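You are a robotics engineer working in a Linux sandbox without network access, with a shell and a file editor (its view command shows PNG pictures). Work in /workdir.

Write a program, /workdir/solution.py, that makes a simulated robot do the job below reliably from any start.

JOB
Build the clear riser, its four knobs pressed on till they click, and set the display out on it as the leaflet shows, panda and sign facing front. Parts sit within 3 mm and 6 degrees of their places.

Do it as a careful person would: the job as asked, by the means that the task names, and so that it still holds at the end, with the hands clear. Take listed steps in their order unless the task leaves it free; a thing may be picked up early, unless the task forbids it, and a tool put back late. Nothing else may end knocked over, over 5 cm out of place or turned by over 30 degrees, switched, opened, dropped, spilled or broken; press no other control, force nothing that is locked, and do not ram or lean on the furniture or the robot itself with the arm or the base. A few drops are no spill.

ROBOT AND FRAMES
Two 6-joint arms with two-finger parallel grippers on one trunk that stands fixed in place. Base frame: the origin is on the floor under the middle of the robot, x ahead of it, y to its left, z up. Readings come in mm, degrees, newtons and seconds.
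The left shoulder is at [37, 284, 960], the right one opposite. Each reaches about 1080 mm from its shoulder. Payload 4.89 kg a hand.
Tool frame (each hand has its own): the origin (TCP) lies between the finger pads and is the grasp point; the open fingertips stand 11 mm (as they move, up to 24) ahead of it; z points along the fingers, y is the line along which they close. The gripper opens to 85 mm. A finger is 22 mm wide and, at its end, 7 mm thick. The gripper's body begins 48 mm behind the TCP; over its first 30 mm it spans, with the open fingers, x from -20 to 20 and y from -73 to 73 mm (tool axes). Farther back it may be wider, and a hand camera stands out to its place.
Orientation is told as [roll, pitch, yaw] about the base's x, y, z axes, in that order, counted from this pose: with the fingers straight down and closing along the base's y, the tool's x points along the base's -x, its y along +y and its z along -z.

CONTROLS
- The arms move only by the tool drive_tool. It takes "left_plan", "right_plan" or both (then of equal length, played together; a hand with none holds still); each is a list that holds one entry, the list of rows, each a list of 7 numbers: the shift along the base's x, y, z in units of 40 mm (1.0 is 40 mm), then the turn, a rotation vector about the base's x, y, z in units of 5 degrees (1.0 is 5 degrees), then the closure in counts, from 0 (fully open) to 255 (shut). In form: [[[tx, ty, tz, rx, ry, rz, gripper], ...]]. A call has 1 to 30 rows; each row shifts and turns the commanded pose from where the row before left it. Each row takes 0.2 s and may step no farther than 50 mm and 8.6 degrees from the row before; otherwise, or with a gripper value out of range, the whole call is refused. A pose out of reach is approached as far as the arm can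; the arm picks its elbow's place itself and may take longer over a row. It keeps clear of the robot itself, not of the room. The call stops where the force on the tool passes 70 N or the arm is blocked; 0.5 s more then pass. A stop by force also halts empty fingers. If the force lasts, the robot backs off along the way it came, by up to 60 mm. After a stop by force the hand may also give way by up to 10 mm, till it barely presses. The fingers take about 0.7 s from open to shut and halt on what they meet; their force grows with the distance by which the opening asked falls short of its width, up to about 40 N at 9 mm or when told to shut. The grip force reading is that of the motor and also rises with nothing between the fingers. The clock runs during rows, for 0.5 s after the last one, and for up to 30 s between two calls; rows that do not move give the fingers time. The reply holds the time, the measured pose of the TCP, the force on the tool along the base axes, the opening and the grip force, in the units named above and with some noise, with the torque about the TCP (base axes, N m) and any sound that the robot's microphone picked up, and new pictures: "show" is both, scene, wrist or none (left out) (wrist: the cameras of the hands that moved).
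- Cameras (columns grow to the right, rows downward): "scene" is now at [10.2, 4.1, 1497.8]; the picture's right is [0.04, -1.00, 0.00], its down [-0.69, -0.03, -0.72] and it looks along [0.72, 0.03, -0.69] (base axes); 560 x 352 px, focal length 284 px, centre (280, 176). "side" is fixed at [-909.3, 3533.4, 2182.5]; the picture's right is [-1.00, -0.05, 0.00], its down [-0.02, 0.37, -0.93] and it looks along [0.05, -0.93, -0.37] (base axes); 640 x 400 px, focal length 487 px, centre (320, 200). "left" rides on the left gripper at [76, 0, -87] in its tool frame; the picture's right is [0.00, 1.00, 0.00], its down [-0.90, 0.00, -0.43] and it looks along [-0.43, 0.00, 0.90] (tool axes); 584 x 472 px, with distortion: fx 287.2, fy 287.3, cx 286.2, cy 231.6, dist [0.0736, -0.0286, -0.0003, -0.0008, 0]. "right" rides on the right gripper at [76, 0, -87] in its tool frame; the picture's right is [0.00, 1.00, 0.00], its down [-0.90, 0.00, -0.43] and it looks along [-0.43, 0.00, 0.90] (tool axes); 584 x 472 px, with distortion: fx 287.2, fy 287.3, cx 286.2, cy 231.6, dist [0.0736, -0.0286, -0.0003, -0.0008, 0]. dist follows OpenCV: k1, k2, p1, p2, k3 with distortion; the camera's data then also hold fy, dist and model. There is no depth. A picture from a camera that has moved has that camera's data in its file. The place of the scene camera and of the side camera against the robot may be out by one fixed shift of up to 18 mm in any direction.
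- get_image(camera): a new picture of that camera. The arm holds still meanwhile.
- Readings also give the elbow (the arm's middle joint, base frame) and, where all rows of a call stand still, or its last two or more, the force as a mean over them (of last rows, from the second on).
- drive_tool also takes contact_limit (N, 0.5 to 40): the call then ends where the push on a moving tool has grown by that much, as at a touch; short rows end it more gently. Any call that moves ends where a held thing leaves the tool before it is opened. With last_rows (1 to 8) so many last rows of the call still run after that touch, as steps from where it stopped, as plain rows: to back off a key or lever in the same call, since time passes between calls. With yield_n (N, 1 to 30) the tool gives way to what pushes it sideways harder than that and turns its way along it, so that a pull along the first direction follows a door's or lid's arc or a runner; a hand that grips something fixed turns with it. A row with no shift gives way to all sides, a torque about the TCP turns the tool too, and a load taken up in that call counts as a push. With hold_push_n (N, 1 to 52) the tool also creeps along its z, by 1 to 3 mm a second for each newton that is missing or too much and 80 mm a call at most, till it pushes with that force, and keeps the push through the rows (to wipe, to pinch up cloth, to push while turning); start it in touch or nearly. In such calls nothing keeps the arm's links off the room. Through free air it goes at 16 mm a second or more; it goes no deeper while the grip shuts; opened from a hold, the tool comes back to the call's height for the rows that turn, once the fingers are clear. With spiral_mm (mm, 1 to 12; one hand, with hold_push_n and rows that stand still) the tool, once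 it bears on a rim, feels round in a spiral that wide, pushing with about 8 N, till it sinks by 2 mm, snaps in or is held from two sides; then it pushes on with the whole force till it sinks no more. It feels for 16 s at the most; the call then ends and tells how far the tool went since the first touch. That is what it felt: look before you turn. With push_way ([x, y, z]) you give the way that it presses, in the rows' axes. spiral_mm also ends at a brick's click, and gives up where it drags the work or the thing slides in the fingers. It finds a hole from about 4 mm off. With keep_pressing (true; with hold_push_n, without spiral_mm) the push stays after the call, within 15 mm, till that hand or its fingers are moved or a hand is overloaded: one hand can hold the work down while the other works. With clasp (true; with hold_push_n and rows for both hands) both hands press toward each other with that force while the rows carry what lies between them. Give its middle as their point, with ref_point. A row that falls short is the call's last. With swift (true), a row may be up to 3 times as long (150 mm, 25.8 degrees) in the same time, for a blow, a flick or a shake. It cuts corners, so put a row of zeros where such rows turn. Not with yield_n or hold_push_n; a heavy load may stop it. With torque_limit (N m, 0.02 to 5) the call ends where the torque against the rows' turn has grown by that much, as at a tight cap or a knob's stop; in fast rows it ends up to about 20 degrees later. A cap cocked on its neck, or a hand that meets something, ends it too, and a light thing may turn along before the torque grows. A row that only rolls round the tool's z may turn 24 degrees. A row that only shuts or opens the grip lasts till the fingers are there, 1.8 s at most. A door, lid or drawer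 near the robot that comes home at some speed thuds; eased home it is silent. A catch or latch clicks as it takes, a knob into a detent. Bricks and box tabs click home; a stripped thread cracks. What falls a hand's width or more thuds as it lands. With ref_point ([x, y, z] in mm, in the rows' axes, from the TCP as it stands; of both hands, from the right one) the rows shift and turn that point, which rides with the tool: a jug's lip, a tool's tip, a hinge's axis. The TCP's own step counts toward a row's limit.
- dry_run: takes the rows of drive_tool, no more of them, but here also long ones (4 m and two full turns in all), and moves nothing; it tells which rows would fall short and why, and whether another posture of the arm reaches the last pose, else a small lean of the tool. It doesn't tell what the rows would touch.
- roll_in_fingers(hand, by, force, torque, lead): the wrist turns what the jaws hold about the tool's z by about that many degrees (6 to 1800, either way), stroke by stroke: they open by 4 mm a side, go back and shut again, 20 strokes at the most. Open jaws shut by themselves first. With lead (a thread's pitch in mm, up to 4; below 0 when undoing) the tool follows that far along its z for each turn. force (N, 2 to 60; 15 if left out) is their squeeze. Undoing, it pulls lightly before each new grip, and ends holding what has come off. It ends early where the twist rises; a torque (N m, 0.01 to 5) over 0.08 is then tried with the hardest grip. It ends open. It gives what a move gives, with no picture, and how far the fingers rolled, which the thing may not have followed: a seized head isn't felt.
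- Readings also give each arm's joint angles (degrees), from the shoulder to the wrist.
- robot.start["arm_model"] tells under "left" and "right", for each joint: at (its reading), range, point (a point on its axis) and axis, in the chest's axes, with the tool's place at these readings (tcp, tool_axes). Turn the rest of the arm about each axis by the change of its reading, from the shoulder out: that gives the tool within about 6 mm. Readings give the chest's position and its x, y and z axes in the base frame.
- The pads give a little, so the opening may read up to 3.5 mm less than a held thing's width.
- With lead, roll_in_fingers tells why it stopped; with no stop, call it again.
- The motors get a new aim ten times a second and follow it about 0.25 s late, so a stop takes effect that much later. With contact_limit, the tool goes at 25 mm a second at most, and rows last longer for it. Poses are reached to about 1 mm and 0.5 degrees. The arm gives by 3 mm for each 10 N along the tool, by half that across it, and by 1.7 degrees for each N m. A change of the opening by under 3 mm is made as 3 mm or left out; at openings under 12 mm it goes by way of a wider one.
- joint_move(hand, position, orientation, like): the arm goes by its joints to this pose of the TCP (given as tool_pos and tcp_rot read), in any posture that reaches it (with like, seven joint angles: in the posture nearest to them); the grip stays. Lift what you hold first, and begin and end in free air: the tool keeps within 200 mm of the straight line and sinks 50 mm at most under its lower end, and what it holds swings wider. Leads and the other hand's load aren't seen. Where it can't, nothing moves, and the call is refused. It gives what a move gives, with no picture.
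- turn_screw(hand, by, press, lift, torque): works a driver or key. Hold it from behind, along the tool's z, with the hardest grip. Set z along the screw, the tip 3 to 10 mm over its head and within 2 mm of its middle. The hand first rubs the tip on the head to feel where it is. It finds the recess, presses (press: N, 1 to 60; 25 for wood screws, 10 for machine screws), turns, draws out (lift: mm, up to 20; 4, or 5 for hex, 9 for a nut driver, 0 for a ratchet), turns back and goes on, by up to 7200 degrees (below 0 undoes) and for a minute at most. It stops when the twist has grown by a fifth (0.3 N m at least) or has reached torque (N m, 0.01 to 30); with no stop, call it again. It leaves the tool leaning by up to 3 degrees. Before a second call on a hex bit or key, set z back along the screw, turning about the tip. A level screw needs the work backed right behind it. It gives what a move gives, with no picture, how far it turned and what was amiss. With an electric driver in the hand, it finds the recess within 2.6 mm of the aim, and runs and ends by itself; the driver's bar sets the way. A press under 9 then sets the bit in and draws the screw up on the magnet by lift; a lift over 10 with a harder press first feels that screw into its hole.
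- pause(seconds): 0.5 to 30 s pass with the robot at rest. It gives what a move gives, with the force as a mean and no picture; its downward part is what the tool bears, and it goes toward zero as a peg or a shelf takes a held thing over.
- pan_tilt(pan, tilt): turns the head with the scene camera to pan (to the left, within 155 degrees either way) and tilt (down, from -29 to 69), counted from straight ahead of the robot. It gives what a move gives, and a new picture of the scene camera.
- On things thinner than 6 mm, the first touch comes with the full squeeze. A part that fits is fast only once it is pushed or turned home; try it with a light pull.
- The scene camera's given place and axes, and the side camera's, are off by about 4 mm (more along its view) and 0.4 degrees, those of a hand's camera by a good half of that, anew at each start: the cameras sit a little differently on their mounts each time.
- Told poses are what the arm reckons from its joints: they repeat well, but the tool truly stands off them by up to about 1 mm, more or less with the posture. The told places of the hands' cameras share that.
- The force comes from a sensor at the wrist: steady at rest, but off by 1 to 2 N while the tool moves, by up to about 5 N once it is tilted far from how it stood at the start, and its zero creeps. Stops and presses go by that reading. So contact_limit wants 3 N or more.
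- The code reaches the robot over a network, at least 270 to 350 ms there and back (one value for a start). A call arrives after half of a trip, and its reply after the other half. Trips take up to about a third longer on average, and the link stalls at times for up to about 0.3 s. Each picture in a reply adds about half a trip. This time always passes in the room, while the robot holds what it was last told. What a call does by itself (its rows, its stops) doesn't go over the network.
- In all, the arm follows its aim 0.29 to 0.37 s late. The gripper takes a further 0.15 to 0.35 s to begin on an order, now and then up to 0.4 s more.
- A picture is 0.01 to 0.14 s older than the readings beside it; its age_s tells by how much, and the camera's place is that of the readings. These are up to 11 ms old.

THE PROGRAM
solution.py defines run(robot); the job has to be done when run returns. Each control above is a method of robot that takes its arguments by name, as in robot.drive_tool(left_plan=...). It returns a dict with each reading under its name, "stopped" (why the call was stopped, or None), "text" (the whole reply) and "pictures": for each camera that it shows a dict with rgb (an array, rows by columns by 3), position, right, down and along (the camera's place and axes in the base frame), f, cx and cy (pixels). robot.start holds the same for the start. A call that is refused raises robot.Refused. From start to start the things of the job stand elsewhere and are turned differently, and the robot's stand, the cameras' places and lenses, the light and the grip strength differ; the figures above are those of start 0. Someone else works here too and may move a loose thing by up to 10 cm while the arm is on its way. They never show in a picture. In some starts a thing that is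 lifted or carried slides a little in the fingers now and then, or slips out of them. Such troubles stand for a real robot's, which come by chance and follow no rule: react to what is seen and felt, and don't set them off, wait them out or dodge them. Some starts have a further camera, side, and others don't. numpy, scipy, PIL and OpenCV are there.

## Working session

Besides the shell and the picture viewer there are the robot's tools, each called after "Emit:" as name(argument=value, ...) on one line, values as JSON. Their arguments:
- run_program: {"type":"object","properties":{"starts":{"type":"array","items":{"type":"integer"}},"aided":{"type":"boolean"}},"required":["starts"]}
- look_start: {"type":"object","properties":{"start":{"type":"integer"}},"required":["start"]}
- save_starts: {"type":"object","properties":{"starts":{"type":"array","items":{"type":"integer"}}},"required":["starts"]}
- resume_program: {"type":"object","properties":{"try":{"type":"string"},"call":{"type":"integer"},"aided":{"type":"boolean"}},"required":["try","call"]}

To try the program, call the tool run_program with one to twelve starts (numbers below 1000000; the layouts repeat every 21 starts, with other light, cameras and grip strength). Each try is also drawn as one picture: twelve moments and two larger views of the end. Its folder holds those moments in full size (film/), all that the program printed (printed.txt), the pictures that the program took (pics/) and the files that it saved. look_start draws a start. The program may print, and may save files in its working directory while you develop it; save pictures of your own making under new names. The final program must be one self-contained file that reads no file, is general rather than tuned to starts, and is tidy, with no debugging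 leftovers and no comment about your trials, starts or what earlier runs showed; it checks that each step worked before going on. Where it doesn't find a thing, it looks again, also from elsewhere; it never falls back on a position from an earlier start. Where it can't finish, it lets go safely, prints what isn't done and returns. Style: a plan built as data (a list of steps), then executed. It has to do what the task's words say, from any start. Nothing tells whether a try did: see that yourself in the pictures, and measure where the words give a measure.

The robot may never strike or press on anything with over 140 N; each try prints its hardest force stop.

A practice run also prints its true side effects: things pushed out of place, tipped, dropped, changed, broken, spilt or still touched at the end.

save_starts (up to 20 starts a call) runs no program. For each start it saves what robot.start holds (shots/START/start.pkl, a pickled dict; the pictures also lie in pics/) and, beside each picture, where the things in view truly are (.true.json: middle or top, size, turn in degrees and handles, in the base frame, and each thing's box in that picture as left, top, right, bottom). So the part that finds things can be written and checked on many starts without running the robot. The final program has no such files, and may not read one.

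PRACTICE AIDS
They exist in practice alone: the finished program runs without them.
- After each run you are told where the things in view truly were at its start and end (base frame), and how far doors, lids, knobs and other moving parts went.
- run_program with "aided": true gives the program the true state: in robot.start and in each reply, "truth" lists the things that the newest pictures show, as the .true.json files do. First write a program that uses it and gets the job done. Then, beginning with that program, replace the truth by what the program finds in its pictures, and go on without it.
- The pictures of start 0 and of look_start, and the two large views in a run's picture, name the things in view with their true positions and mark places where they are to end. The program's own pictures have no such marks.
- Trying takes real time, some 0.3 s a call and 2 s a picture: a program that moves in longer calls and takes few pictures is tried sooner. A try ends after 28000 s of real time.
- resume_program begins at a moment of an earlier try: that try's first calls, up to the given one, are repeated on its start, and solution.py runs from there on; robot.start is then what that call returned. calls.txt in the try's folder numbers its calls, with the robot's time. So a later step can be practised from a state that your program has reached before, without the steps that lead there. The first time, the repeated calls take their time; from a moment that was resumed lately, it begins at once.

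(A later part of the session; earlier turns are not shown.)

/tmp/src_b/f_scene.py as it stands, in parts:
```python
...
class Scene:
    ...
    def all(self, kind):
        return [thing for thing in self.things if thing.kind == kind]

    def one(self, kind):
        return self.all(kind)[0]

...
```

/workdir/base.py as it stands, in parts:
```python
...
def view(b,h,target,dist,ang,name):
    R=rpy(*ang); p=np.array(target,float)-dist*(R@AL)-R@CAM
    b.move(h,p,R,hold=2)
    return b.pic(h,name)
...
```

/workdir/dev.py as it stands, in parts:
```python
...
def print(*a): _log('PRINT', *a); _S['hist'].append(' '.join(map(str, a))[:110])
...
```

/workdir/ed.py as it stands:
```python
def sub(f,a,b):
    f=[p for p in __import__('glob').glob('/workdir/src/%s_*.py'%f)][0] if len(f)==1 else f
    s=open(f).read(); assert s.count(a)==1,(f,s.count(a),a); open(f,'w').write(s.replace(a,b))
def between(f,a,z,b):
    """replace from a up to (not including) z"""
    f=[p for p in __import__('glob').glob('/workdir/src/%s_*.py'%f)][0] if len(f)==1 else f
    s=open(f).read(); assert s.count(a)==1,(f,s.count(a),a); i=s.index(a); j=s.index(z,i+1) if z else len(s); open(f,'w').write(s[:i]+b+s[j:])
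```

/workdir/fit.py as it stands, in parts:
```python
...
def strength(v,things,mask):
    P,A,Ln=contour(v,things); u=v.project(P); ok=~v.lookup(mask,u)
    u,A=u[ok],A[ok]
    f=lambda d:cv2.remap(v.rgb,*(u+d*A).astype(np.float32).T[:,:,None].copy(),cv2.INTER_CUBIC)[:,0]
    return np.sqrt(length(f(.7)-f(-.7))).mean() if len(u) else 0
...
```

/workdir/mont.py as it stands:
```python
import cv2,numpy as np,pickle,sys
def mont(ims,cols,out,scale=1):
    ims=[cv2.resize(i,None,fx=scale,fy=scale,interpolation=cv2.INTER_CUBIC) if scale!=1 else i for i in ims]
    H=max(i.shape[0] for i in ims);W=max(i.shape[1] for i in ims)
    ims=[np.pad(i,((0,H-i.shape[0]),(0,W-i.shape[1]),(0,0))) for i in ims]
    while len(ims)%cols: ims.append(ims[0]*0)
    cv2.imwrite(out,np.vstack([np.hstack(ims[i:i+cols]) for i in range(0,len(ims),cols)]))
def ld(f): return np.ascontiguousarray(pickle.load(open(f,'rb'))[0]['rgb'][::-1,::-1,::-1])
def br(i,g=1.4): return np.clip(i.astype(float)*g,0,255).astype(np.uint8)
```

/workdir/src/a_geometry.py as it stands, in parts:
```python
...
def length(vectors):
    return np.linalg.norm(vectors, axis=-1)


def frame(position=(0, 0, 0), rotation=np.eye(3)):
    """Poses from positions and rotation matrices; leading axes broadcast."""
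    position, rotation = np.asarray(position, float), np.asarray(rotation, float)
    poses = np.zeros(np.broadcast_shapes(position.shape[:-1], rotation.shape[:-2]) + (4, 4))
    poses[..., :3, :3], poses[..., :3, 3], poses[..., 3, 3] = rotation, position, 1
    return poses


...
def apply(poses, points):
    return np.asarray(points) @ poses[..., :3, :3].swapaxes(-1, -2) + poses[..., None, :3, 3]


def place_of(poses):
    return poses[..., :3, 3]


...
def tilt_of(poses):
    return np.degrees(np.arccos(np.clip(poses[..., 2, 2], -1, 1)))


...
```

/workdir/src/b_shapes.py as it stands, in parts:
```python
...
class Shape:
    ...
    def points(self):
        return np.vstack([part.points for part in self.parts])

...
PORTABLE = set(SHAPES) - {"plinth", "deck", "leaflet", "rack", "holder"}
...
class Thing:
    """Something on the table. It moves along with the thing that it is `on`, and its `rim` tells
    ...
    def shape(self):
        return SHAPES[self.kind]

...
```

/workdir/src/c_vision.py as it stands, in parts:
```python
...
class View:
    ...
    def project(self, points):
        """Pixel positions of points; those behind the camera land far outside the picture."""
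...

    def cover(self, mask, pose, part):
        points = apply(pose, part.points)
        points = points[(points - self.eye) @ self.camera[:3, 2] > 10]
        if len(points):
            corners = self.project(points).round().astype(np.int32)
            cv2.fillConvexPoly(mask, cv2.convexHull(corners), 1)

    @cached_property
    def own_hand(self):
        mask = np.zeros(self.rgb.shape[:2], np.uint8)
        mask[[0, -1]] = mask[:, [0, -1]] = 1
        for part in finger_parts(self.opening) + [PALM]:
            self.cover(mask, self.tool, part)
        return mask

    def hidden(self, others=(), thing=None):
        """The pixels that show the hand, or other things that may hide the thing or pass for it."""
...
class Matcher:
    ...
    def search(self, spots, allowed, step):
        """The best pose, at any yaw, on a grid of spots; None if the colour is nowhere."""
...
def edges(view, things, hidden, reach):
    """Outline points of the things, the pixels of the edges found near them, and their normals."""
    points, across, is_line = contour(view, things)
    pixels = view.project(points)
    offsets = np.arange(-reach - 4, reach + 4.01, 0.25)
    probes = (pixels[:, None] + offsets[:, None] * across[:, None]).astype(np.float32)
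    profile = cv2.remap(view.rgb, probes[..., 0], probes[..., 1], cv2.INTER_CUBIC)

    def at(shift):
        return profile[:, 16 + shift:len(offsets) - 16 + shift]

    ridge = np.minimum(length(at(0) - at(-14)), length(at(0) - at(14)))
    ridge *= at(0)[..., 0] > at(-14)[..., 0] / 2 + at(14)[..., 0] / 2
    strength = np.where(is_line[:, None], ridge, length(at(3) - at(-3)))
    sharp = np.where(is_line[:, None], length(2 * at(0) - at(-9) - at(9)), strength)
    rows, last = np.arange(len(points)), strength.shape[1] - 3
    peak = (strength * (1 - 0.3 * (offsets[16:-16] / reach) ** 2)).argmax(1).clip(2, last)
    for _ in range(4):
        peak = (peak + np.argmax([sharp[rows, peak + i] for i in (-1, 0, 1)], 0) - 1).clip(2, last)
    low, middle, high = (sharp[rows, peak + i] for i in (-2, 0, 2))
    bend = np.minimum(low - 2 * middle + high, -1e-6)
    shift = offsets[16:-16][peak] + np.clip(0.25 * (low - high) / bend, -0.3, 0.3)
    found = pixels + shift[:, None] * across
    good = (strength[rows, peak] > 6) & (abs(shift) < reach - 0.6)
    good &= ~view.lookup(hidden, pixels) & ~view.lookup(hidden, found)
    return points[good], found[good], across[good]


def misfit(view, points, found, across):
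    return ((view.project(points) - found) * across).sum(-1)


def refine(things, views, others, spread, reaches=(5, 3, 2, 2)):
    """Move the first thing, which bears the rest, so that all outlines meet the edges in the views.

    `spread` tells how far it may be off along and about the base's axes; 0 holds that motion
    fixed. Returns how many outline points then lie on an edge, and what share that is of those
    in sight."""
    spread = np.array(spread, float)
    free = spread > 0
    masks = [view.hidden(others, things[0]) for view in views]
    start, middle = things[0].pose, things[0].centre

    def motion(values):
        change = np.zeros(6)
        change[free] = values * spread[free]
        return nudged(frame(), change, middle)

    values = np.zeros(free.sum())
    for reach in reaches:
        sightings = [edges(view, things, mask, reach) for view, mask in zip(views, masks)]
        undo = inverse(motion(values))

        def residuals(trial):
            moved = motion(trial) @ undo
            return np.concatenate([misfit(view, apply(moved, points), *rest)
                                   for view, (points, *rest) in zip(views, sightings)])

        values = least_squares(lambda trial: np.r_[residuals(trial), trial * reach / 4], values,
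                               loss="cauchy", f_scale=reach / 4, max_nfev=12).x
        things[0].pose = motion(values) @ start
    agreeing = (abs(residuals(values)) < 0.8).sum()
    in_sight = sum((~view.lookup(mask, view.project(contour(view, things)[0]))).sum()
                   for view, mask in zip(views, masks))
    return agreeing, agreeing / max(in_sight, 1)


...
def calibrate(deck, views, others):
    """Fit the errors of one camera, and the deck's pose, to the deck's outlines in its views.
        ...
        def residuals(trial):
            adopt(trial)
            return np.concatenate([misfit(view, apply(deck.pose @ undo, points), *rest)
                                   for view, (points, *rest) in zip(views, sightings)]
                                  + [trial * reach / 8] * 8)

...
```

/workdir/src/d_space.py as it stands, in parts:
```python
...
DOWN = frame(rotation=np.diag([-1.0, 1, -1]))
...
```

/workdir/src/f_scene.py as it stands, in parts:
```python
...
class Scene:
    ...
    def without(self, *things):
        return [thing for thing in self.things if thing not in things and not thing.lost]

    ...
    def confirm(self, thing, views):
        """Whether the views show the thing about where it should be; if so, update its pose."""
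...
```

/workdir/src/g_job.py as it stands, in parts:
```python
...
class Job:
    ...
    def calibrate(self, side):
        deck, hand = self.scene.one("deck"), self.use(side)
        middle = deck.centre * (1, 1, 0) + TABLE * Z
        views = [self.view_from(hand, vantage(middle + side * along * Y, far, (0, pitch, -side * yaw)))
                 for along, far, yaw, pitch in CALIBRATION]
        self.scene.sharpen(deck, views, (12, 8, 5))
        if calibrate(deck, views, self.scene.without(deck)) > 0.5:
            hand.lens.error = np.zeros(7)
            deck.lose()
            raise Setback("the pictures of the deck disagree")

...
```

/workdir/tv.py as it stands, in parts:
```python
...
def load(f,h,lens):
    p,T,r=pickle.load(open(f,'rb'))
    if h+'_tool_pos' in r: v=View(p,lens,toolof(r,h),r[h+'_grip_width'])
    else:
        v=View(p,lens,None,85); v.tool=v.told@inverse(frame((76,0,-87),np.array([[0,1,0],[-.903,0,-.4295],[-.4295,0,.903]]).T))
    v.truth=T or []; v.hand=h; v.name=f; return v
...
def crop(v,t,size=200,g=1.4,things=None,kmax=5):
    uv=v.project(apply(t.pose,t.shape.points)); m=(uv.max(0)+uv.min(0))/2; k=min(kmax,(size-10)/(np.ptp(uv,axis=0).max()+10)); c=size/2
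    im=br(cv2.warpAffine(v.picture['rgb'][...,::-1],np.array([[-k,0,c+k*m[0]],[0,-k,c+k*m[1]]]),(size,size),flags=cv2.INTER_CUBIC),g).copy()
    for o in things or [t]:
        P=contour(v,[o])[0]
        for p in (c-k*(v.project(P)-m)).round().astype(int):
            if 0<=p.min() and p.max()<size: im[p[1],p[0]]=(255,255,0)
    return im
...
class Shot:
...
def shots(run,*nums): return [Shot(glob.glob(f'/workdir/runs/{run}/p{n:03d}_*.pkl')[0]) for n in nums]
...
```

```bash
cd /workdir && python - <<'E'
from ed import *
sub('g','if calibrate(deck, views, self.scene.without(deck)) > 0.5:','if calibrate(deck, views, self.scene.without(deck)) < 1000:')
E
grep -n "STEP measure the deck" runs/024_start55/log.txt; awk '/STEP measure the deck/,0' runs/024_start55/log.txt | grep -v "^ *[0-9.]*   #" | cut -c1-200 | grep -v "look p" | head -70
```

```text
546:1043.5 STEP measure the deck call 383
1043.5 STEP measure the deck call 383
1055.0   confirm deck True n 556 share 0.98 like 0.98 [833.4   9.8 845. ] -90.5 err [-0.6  0.8  0. ] yaw 0.5 tilt 0.0/0
1055.0 STEP set the green tub on its mark call 388
1055.0   plan green tub upright [ 649.6 -210.6  740. ] -> [831.4 121.8 850. ] L c1.1 w58 o73 | lean 0 roll 61 spare 59 | lean 0 roll 11 spare 75 0.3s
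1060.4   confirm green tub True n 163 share 0.72 like 0.31 [ 649.  -210.7  740. ] 112.3 err [-1.   0.3 -0. ] yaw 0.3 tilt 0.0/0
1077.9   confirm deck True n 245 share 0.98 like 0.98 [833.5   9.7 845. ] -90.5 err [-0.5  0.7  0. ] yaw 0.5 tilt 0.0/0
1088.5   confirm deck True n 225 share 0.99 like 0.99 [833.4   9.9 845. ] -90.5 err [-0.6  0.9  0. ] yaw 0.5 tilt 0.0/0
1088.5   confirm green tub True n 206 share 0.98 like 0.22 [831.3 122.1 850. ] 89.5 err [-0.7  1.1 -0. ] yaw -0.5 tilt 0.0/0
1088.5 STEP set the red tub on its mark call 401
1088.5   plan red tub upright [ 754.5 -474.6  740. ] -> [830.7  52.9 850. ] R c2.2 w46 o61 | lean 15 roll 69 spare 218 | lean 15 roll 110 spare 33 0.3s
1099.1   confirm red tub True n 148 share 0.89 like 0.37 [ 755.  -474.3  740. ] 90.0 err [-0.   0.7 -0. ] yaw 0.0 tilt 0.0/0
1118.3   confirm deck True n 21 share 0.68 like 0.87 [833.6   9.9 845. ] -90.5 err [-0.4  0.9  0. ] yaw 0.5 tilt 0.0/0
1133.5   confirm deck True n 141 share 0.91 like 0.97 [833.7   9.7 845. ] -90.5 err [-0.3  0.7  0. ] yaw 0.5 tilt 0.0/0
1133.5   confirm red tub True n 158 share 0.93 like 0.23 [829.7  51.5 850. ] 89.9 err [-0.3  0.5 -0. ] yaw -0.1 tilt 0.0/0
1133.5 STEP set the dish on its mark call 416
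1133.5   plan dish upright [ 835.2 -364.3  740. ] -> [829.7 -93.5 850. ] R c0.3 w56 o71 | lean 0 roll 2 spare 150 | lean 0 roll 14 spare 76 0.3s
1140.8   confirm dish True n 138 share 0.92 like 0.91 [ 835.7 -364.5  740. ] 81.8 err [0.7 0.5 0. ] yaw -0.2 tilt 0.0/0
1154.5   confirm deck True n 180 share 0.62 like 0.60 [834.    9.4 845. ] -90.5 err [-0.   0.4  0. ] yaw 0.5 tilt 0.0/0
1165.3   confirm deck True n 161 share 0.92 like 0.98 [834.    9.4 845. ] -90.5 err [0.  0.4 0. ] yaw 0.5 tilt 0.0/0
1165.3   confirm dish True n 113 share 0.76 like 0.88 [830.  -93.6 850. ] 89.7 err [-0.   0.4  0. ] yaw 0.7 tilt 0.0/0
1165.3 STEP set the panda on its mark call 428
1165.3   plan panda upright [ 737.1 -271.9  740. ] -> [830.7 -18.6 850. ] R c1.2 w38 o53 | lean 0 roll 65 spare 231 | lean 0 roll 109 spare 36 0.2s
1170.1   confirm panda True n 212 share 0.80 like 0.96 [ 737.4 -271.8  740. ] -62.7 err [ 0.4  0.2 -0.5] yaw 0.3 tilt 0.0/0
1185.7   confirm deck True n 54 share 0.82 like 0.87 [834.    9.5 845. ] -90.5 err [-0.   0.5  0. ] yaw 0.5 tilt 0.0/0
1201.0   confirm deck True n 11 share 0.46 like 1.00 [833.8   9.5 845. ] -90.5 err [-0.2  0.5  0. ] yaw 0.5 tilt 0.0/0
1201.0   confirm panda True n 180 share 0.73 like 0.84 [829.3 -19.1 850. ] -90.9 err [ 0.3 -0.1 -0.5] yaw 0.1 tilt 0.0/0
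1201.0 STEP lay truffle 1 in the dish call 441
1201.0   plan truffle upright [ 724.3 -200.7  740. ] -> [800.7 -93.4 854. ] R c3.1 w21 o36 | lean 0 roll -83 spare 228 | lean 0 roll 15 spare 100 0.4s
1209.3   confirm truffle True n 39 share 0.74 like 0.76 [ 724.6 -202.1  740. ] 0.0 err [ 0.6 -1.1 -0.3] yaw 0.0 tilt 0.0/0
1224.9   confirm dish True n 73 share 0.87 like 0.93 [830.  -93.7 850. ] 89.3 err [-0.   0.3  0. ] yaw 0.3 tilt 0.0/0
1234.5   confirm dish True n 73 share 0.88 like 0.97 [830.2 -94.  850. ] 89.5 err [ 0.2 -0.   0. ] yaw 0.5 tilt 0.0/0
1234.5   confirm truffle True n 54 share 0.75 like 0.81 [800.3 -93.9 854. ] -90.5 err [ 0.3  0.1 -0.3] yaw -0.0 tilt 0.0/0
1234.5 STEP lay truffle 2 in the dish call 453
1234.5   plan truffle upright [ 749.2 -392.7  740. ] -> [830.2 -94.  854. ] R c2.3 w21 o36 | lean 0 roll 21 spare 238 | lean 0 roll 14 spare 73 0.6s
1239.7   confirm truffle True n 65 share 0.86 like 0.78 [ 749.4 -392.3  740. ] 0.0 err [ 0.4  0.7 -0.3] yaw -0.0 tilt 0.0/0
1253.7   confirm dish True n 83 share 0.77 like 0.92 [829.8 -93.5 850. ] 89.8 err [-0.2  0.5  0. ] yaw 0.8 tilt 0.0/0
1263.6   confirm dish True n 95 share 0.88 like 0.95 [830.2 -93.1 850. ] 90.3 err [0.2 0.9 0. ] yaw 0.3 tilt 0.0/0
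1263.6   confirm truffle True n 63 share 0.86 like 0.73 [830.3 -92.8 854. ] 30.3 err [-0.7  0.2 -0.3] yaw 0.0 tilt 0.0/0
1263.6 STEP lay truffle 3 in the dish call 465
1263.6   plan truffle upright [ 950.8 -472.2  740. ] -> [859.2 -92.9 854. ] R c2.4 w21 o36 | lean 0 roll 33 spare 33 | lean 0 roll 13 spare 46 0.4s
1269.1   confirm truffle True n 67 share 0.89 like 0.76 [ 950.6 -471.6  740. ] 0.0 err [ 0.6  0.4 -0.3] yaw 0.0 tilt 0.0/0
1284.9   confirm dish True n 94 share 0.76 like 0.97 [830.2 -93.4 850. ] 90.3 err [0.2 0.6 0. ] yaw 0.3 tilt 0.0/0
1294.6   confirm dish True n 99 share 0.73 like 0.99 [830.3 -93.2 850. ] 90.5 err [0.3 0.8 0. ] yaw 0.5 tilt 0.0/0
1294.6   confirm truffle True n 48 share 0.66 like 0.75 [859.7 -92.8 854. ] 45.5 err [-0.3  0.2 -0.3] yaw -0.0 tilt 0.0/0
1294.6 STEP look the display over call 478
1301.8   confirm deck True n 157 share 0.90 like 0.97 [834.2   9.6 845. ] -90.5 err [0.2 0.6 0. ] yaw 0.5 tilt 0.0/0
1301.8   confirm red tub True n 204 share 0.81 like 0.78 [829.1  51.2 850. ] 90.1 err [-0.9  0.2 -0. ] yaw 0.1 tilt 0.0/0
1301.8   confirm green tub True n 154 share 0.91 like 0.58 [831.6 121.5 850. ] 89.4 err [-0.4  0.5 -0. ] yaw -0.6 tilt 0.0/0
1301.8   confirm panda True n 275 share 0.70 like 0.74 [829.3 -18.7 850. ] -90.4 err [ 0.3  0.3 -0.5] yaw 0.6 tilt 0.0/0
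1301.8   confirm dish True n 157 share 0.91 like 0.97 [830.4 -93.4 850. ] 90.2 err [0.4 0.6 0. ] yaw 0.2 tilt 0.0/0
1301.8   confirm truffle True n 49 share 0.82 like 0.61 [830.4 -92.7 854. ] 30.2 err [ 0.4  0.3 -0.3] yaw 0.0 tilt 0.0/0
1301.8   confirm truffle True n 62 share 0.85 like 0.72 [859.5 -92.9 854. ] 45.2 err [-0.5  0.1 -0.3] yaw -0.0 tilt 0.0/0
1301.8   confirm truffle True n 79 share 0.87 like 0.72 [800.4 -93.8 854. ] -89.8 err [ 0.4  0.2 -0.3] yaw 0.0 tilt 0.0/0
1301.8   plan red tub upright [829.1  51.2 850. ] -> [831.4  52.7 850. ] L c0.5 w46 o61 | lean 0 roll -73 spare 49 | lean 0 roll -74 spare 47 0.3s
1312.0   confirm red tub True n 110 share 0.81 like 0.09 [829.6  53.4 850. ] 89.8 err [-0.4  2.4 -0. ] yaw -0.2 tilt 0.0/0
1323.5   confirm deck True n 17 share 0.65 like 0.67 [834.1   9.6 845. ] -90.5 err [0.1 0.6 0. ] yaw 0.5 tilt 0.0/0
1338.6   confirm deck True n 22 share 0.85 like 0.91 [833.9   9.6 845. ] -90.5 err [-0.1  0.6  0. ] yaw 0.5 tilt 0.0/0
1338.6   confirm red tub True n 113 share 0.84 like 0.04 [832.3  52.6 850. ] 89.7 err [-0.7  2.6 -0. ] yaw -0.3 tilt 0.0/0
1347.1   confirm deck True n 150 share 0.82 like 0.93 [833.7   9.6 845. ] -90.7 err [-0.3  0.6  0. ] yaw 0.3 tilt 0.0/0
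1347.1   confirm red tub True n 239 share 0.87 like 0.68 [831.9  50.9 850. ] 89.8 err [-1.1  0.9 -0. ] yaw -0.2 tilt 0.0/0
1347.1   confirm green tub True n 206 share 0.90 like 0.57 [831.6 121.7 850. ] 89.5 err [-0.4  0.7 -0. ] yaw -0.5 tilt 0.0/0
1347.1   confirm panda True n 260 share 0.70 like 0.65 [829.  -18.6 850. ] -91.1 err [ 0.   0.4 -0.5] yaw -0.1 tilt 0.0/0
1347.1   confirm dish True n 136 share 0.92 like 0.96 [829.8 -93.3 850. ] 90.1 err [-0.2  0.7  0. ] yaw 0.1 tilt 0.0/0
1347.1   confirm truffle True n 52 share 0.91 like 0.76 [830.1 -92.5 854. ] 30.1 err [ 0.1  0.5 -0.3] yaw 0.0 tilt 0.0/0
1347.1   confirm truffle True n 47 share 0.96 like 0.71 [858.9 -92.7 854. ] 45.1 err [-1.1  0.3 -0.3] yaw -0.0 tilt 0.0/0
1347.1   confirm truffle True n 65 share 0.76 like 0.79 [800.  -93.5 854. ] -89.9 err [-0.   0.5 -0.3] yaw 0.0 tilt 0.0/0
1347.1 STEP move the hands clear call 500
1353.1 PRINT The riser is built and the display is set out.
1353.1 END cpu 95 calls 501 pics 131
1353.1 PRINT GRADE knob unseen; knob unseen; knob unseen; knob unseen; sign unseen; BAD tub [3.0, 0.9, 0.0] y1 t0; panda [0.9, -2.4, 0.0] y-0 t0; truffle [1.2, -1.6, 0.2] y0 t0
```

```bash
cd /workdir && grep -B2 -A1 "confirm red tub" runs/024_start55/log.txt | grep "look p" ; cat > t36.py <<'E'
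from tv import *
import re
L=open('runs/024_start55/log.txt').read().split('\n'); ims=[]
for t in ('1099.1','1133.5','1312.0','1338.6'):
    n=[int(re.search(r'look p(\d+)',l)[1]) for l in L if l.startswith(t) and 'look p' in l][0]
    s=shots('024_start55',n)[0]; tub=s.scene.one('red tub'); s.scene.confirm(tub,[s.view]); print(place_of(tub.pose))
    ims+=[crop(s.view,tub,440,g=1.6)]
    pts,found,_=edges(s.view,[tub],s.view.hidden(s.scene.without(tub),tub),2)
    m=Thing('truffle',frame((0,0,-5000)))
    uv=s.view.project(apply(tub.pose,tub.shape.points)); mm=(uv.max(0)+uv.min(0))/2; k=min(5,430/(np.ptp(uv,axis=0).max()+10))
    im=br(cv2.warpAffine(s.view.picture['rgb'][...,::-1],np.array([[-k,0,220+k*mm[0]],[0,-k,220+k*mm[1]]]),(440,440),flags=cv2.INTER_CUBIC),1.6).copy()
    for p in (220-k*(found-mm)).round().astype(int): im[p[1].clip(0,439),p[0].clip(0,439)]=(0,255,0)
    ims+=[im]
mont(ims[::2]+ims[1::2],4,'v/a.png')
E
python t36.py
```

```text
1099.1   look p107_take_r 
1133.5   look p109_check_r 
1301.8   look p126_look_at_ends_r 
1312.0   look p127_take_l 
1338.6   look p129_check_l 
1347.1   look p131_look_at_ends_l 
[ 755.  -474.3  740. ]
[829.7  51.5 850. ]
[829.6  53.4 850. ]
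[832.3  52.6 850. ]
```

View /workdir/v/a.png

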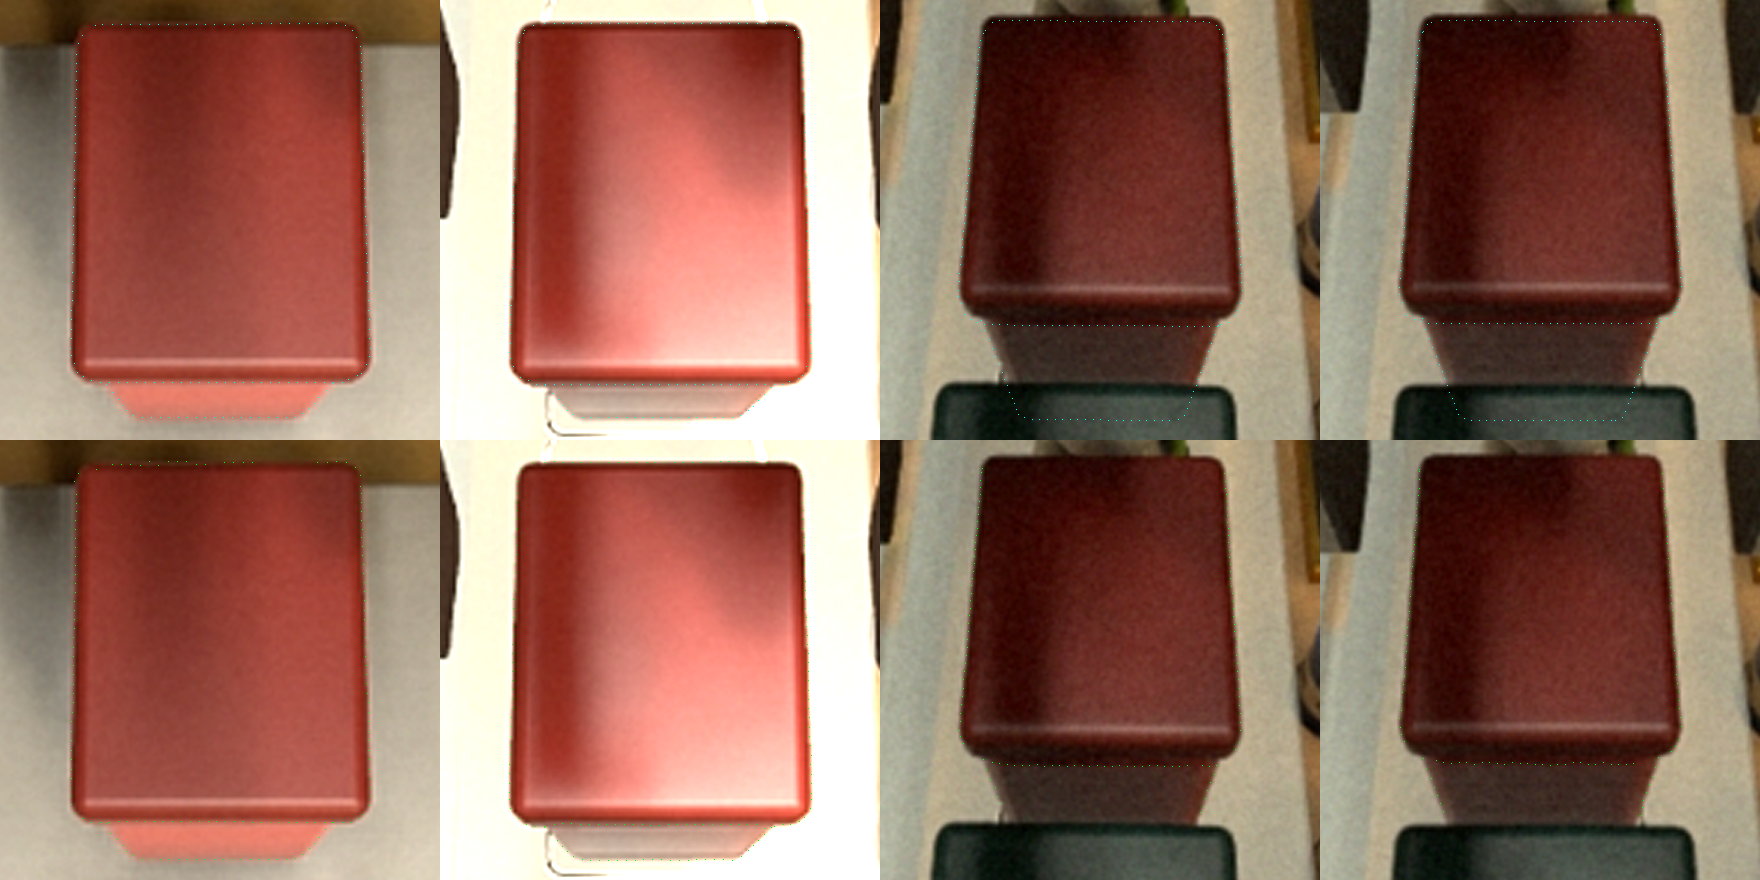

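```bash
cd /workdir && cat > t37.py <<'E'
"""single-glance regression: t37.py TAG [half]"""
from tv import *
import re,os
def cases():
    for d in sorted(glob.glob('runs/02[1-4]_start*')):
        pic=None;n=0
        for l in open(d+'/log.txt'):
            m=re.search(r'look (p\d+_(\w+)_[lr])',l)
            if m: pic=(m[1],m[2]) if m[2] in('take','check') else None
            elif '#' in l: pic=None
            m=re.search(r'confirm (.*?) True .*?\[(.*?)\]',l)
            if m and pic and m[1] in PORTABLE and m[1] not in('post','sign') and 'tilt 0.0/0' in l: yield d,pic,m[1],np.array(m[2].split(),float)
out=[]
for i,(d,pic,kind,pos) in enumerate(cases()):
    if i%2!=int(sys.argv[2]): continue
    s=Shot(f'{d}/{pic[0]}.pkl'); t=min(s.scene.all(kind),key=lambda t:length(place_of(t.pose)-pos))
    c=[o for o in s.truth if kind.split()[-1] in o['name']]
    if not c or t.rim: continue
    o=min(c,key=lambda o:length(o['centre']-t.centre))
    if length(o['centre']-t.centre)>6: continue
    fits=[]; sh=s.scene.sharpen; s.scene.sharpen=lambda *a:(fits.append(sh(*a)),fits[-1])[1]
    r=s.scene.confirm(t,[s.view]); e=(t.centre-o['centre'])[:2]
    out.append((d[5:],pic[0],kind,r,*max(fits),e))
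pickle.dump(out,open(f'v/g_{sys.argv[1]}_{sys.argv[2]}.pkl','wb'))
E
cat > t38.py <<'E'
import pickle,sys,numpy as np
for tag in sys.argv[1:]:
    R=sum((pickle.load(open(f'v/g_{tag}_{h}.pkl','rb')) for h in (0,1)),[]); print(tag)
    for k in ('tub','panda','dish','truffle','knob','tin'):
      for st in ('take','check'):
        r=[x for x in R if k in x[2] and st in x[1]]
        if not r: continue
        e=np.array([np.linalg.norm(x[-1]) for x in r]); print('  %-8s%-6s n%3d false %d rms %.2f p90 %.2f max %.1f  >1.6: %d share %.2f/%.2f'%(k,st,len(r),sum(not x[3] for x in r),(e**2).mean()**.5,np.percentile(e,90),e.max(),(e>1.6).sum(),np.mean([x[5] for x in r]),min(x[5] for x in r)))
E
cat > both.sh <<'E'
export OMP_NUM_THREADS=1 OPENBLAS_NUM_THREADS=1; python t37.py $1 0 & python t37.py $1 1; wait
E
time bash both.sh A; python t38.py A
```

```text
A
  tub     take   n 36 false 0 rms 1.06 p90 1.54 max 2.5  >1.6: 4 share 0.89/0.54
  tub     check  n 25 false 0 rms 1.04 p90 1.41 max 2.7  >1.6: 2 share 0.93/0.79
  panda   take   n 15 false 0 rms 0.68 p90 1.10 max 1.2  >1.6: 0 share 0.73/0.66
  panda   check  n  3 false 0 rms 0.56 p90 0.66 max 0.7  >1.6: 0 share 0.72/0.69
  dish    take   n 15 false 0 rms 0.74 p90 1.29 max 1.3  >1.6: 0 share 0.85/0.69
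  dish    check  n 44 false 0 rms 0.87 p90 1.41 max 1.7  >1.6: 2 share 0.75/0.54
  truffle take   n 58 false 0 rms 0.62 p90 1.13 max 1.4  >1.6: 0 share 0.79/0.58
  truffle check  n 32 false 0 rms 0.88 p90 1.30 max 2.1  >1.6: 1 share 0.74/0.49
  knob    take   n  7 false 0 rms 1.01 p90 1.38 max 1.6  >1.6: 1 share 0.93/0.67
  tin     take   n 48 false 0 rms 1.15 p90 1.62 max 1.9  >1.6: 7 share 0.63/0.44
real	0m18.827s
user	0m36.153s
sys	0m0.521s
```

```bash
cd /workdir && python - <<'E'
from ed import *
sub('c','''    @cached_property
    def colours(self):''','''    def behind(self, other, thing):
        """Whether a small thing stands wholly beyond another one."""
        far, near = (length(apply(item.pose, item.shape.points)[:, :2] - self.eye[:2])
                     for item in (other, thing))
        return other.kind in PORTABLE and far.min() > near.max()

    @cached_property
    def colours(self):''')
sub('c','''    masks = [view.hidden(others, things[0]) for view in views]
    start, middle''','''    masks = [view.hidden([other for other in others if not view.behind(other, things[0])], things[0])
             for view in views]
    start, middle''')
E
bash both.sh B; python t38.py B
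cp src/c_vision.py /tmp/c_B.py
python - <<'E'
from ed import *
sub('c','    return points[good], found[good], across[good]','    return points[good], found[good], across[good], np.minimum(strength[rows, peak][good] / 40, 1)')
sub('c','def misfit(view, points, found, across):','def misfit(view, points, found, across, weight):')
sub('c','''        values = least_squares(lambda trial: np.r_[residuals(trial), trial * reach / 4], values,
                               loss="cauchy", f_scale=reach / 4, max_nfev=12).x''','''        w = np.r_[np.concatenate([s[3] for s in sightings]), np.ones(len(values))]
        values = least_squares(lambda trial: np.r_[residuals(trial), trial * reach / 4], values,
                               loss=lambda z: w * np.array([np.log1p(z), 1 / (1 + z), -1 / (1 + z) ** 2]), f_scale=reach / 4, max_nfev=12).x''')
E
bash both.sh C; python t38.py C
```

```text
B
  tub     take   n 36 false 0 rms 1.00 p90 1.40 max 2.5  >1.6: 3 share 0.89/0.54
  tub     check  n 25 false 0 rms 0.91 p90 1.26 max 2.0  >1.6: 1 share 0.92/0.70
  panda   take   n 15 false 0 rms 0.68 p90 1.10 max 1.2  >1.6: 0 share 0.73/0.66
  panda   check  n  3 false 0 rms 0.62 p90 0.73 max 0.7  >1.6: 0 share 0.73/0.70
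  dish    take   n 15 false 0 rms 0.74 p90 1.29 max 1.3  >1.6: 0 share 0.85/0.69
  dish    check  n 44 false 0 rms 0.87 p90 1.41 max 1.7  >1.6: 2 share 0.75/0.54
  truffle take   n 58 false 0 rms 0.62 p90 1.13 max 1.4  >1.6: 0 share 0.79/0.58
  truffle check  n 32 false 0 rms 0.88 p90 1.30 max 2.1  >1.6: 1 share 0.73/0.49
  knob    take   n  7 false 0 rms 1.01 p90 1.38 max 1.6  >1.6: 1 share 0.93/0.67
  tin     take   n 48 false 0 rms 1.15 p90 1.62 max 1.9  >1.6: 7 share 0.63/0.44
C
  tub     take   n 36 false 0 rms 1.04 p90 1.47 max 2.7  >1.6: 3 share 0.89/0.54
  tub     check  n 25 false 0 rms 0.94 p90 1.31 max 2.2  >1.6: 1 share 0.92/0.70
  panda   take   n 15 false 0 rms 0.68 p90 1.09 max 1.2  >1.6: 0 share 0.73/0.66
  panda   check  n  3 false 0 rms 0.60 p90 0.71 max 0.7  >1.6: 0 share 0.73/0.71
  dish    take   n 15 false 0 rms 0.74 p90 1.28 max 1.4  >1.6: 0 share 0.85/0.68
  dish    check  n 44 false 0 rms 0.87 p90 1.39 max 1.7  >1.6: 2 share 0.75/0.52
  truffle take   n 58 false 0 rms 0.60 p90 1.00 max 1.3  >1.6: 0 share 0.78/0.54
  truffle check  n 32 false 0 rms 0.84 p90 1.28 max 1.9  >1.6: 1 share 0.73/0.53
  knob    take   n  7 false 0 rms 1.02 p90 1.38 max 1.6  >1.6: 1 share 0.92/0.67
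  tin     take   n 48 false 0 rms 1.16 p90 1.62 max 1.9  >1.6: 8 share 0.63/0.44
```

```bash
cd /workdir && cp /tmp/c_B.py src/c_vision.py && cat > t39.py <<'E'
from tv import *
R=sum((pickle.load(open(f'v/g_B_{h}.pkl','rb')) for h in (0,1)),[]); ims=[]
for x in sorted([x for x in R if 'tub' in x[2]],key=lambda x:-length(x[-1]))[:8]:
    s=Shot(f'runs/{x[0]}/{x[1]}.pkl'); t=s.scene.one(x[2]); s.scene.confirm(t,[s.view])
    print(x[:6],x[-1],'tool axes',np.r_[x[-1],0]@s.tool[:3,:3],'lean %.0f'%tilt_of(s.tool@DOWN),s.error.round(2).tolist()); ims.append(crop(s.view,t,400,g=1.6))
mont(ims,4,'v/a.png')
for k in ('tub','tin','panda','dish','truffle','knob'):
  E=[]
  for x in R:
    if k in x[2]:
        tool=pickle.load(open(f'runs/{x[0]}/{x[1]}.pkl','rb'))['tool']; E.append(np.r_[x[-1],0]@tool[:3,:3])
  print(k,np.mean(E,0).round(2).tolist(),np.std(E,0).round(2).tolist())
E
python t39.py
```

```text
('024_start57', 'p098_take_r', 'green tub', np.True_, np.int64(162), np.float64(0.54)) [2.3 1. ] tool axes [-1.9  0.3  1.6] lean 40 [-1.42, -0.08, 1.54, -0.0, -0.03, 0.01, -0.4]
('024_start57', 'p101_take_r', 'red tub', np.True_, np.int64(140), np.float64(0.7142857142857143)) [1.9 0.9] tool axes [ 1.3 -0.   1.6] lean 50 [-1.42, -0.08, 1.54, -0.0, -0.03, 0.01, -0.4]
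('023_start8', 'p183_check_r', 'green tub', np.True_, np.int64(204), np.float64(0.8986784140969163)) [-2.   0.3] tool axes [ 1.8  0.3 -0.9] lean 25 [-0.35, -0.3, -1.56, -0.03, 0.2, -0.02, 0.53]
('023_start8', 'p181_take_r', 'green tub', np.True_, np.int64(237), np.float64(0.8494623655913979)) [-1.5  0.7] tool axes [ 1.4  0.6 -0.6] lean 25 [-0.35, -0.3, -1.56, -0.03, 0.2, -0.02, 0.53]
('024_start55', 'p129_check_l', 'red tub', np.True_, np.int64(121), np.float64(0.7658227848101266)) [-0.7  1.4] tool axes [ 1.3 -0.7 -0. ] lean 0 [-0.2, -1.43, 4.21, -0.11, -0.09, -0.12, -0.52]
('024_start48', 'p077_take_r', 'green tub', np.True_, np.int64(238), np.float64(0.9260700389105059)) [-1.4 -0.3] tool axes [ 1.4 -0.2 -0.4] lean 15 [-0.86, -1.02, 2.63, 0.18, -0.11, 0.04, -0.67]
('023_start8', 'p168_take_r', 'green tub', np.True_, np.int64(197), np.float64(0.7433962264150943)) [-1.3  0.4] tool axes [ 0.7  1.1 -0.3] lean 25 [-0.35, -0.3, -1.56, -0.03, 0.2, -0.02, 0.53]
('024_start45', 'p092_take_r', 'green tub', np.True_, np.int64(223), np.float64(0.8849206349206349)) [-0.7  1.1] tool axes [ 0.7  1.1 -0.1] lean 10 [2.05, -2.76, 0.96, 0.09, 0.15, 0.09, -0.07]
tub [0.45, -0.01, 0.0] [0.6, 0.48, 0.37]
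tin [0.86, 0.06, -0.01] [0.52, 0.56, 0.04]
panda [-0.21, -0.08, 0.01] [0.4, 0.49, 0.05]
dish [0.07, 0.37, 0.01] [0.57, 0.47, 0.07]
truffle [0.2, 0.06, 0.02] [0.48, 0.49, 0.09]
knob [0.3, -0.32, -0.02] [0.36, 0.82, 0.14]
```

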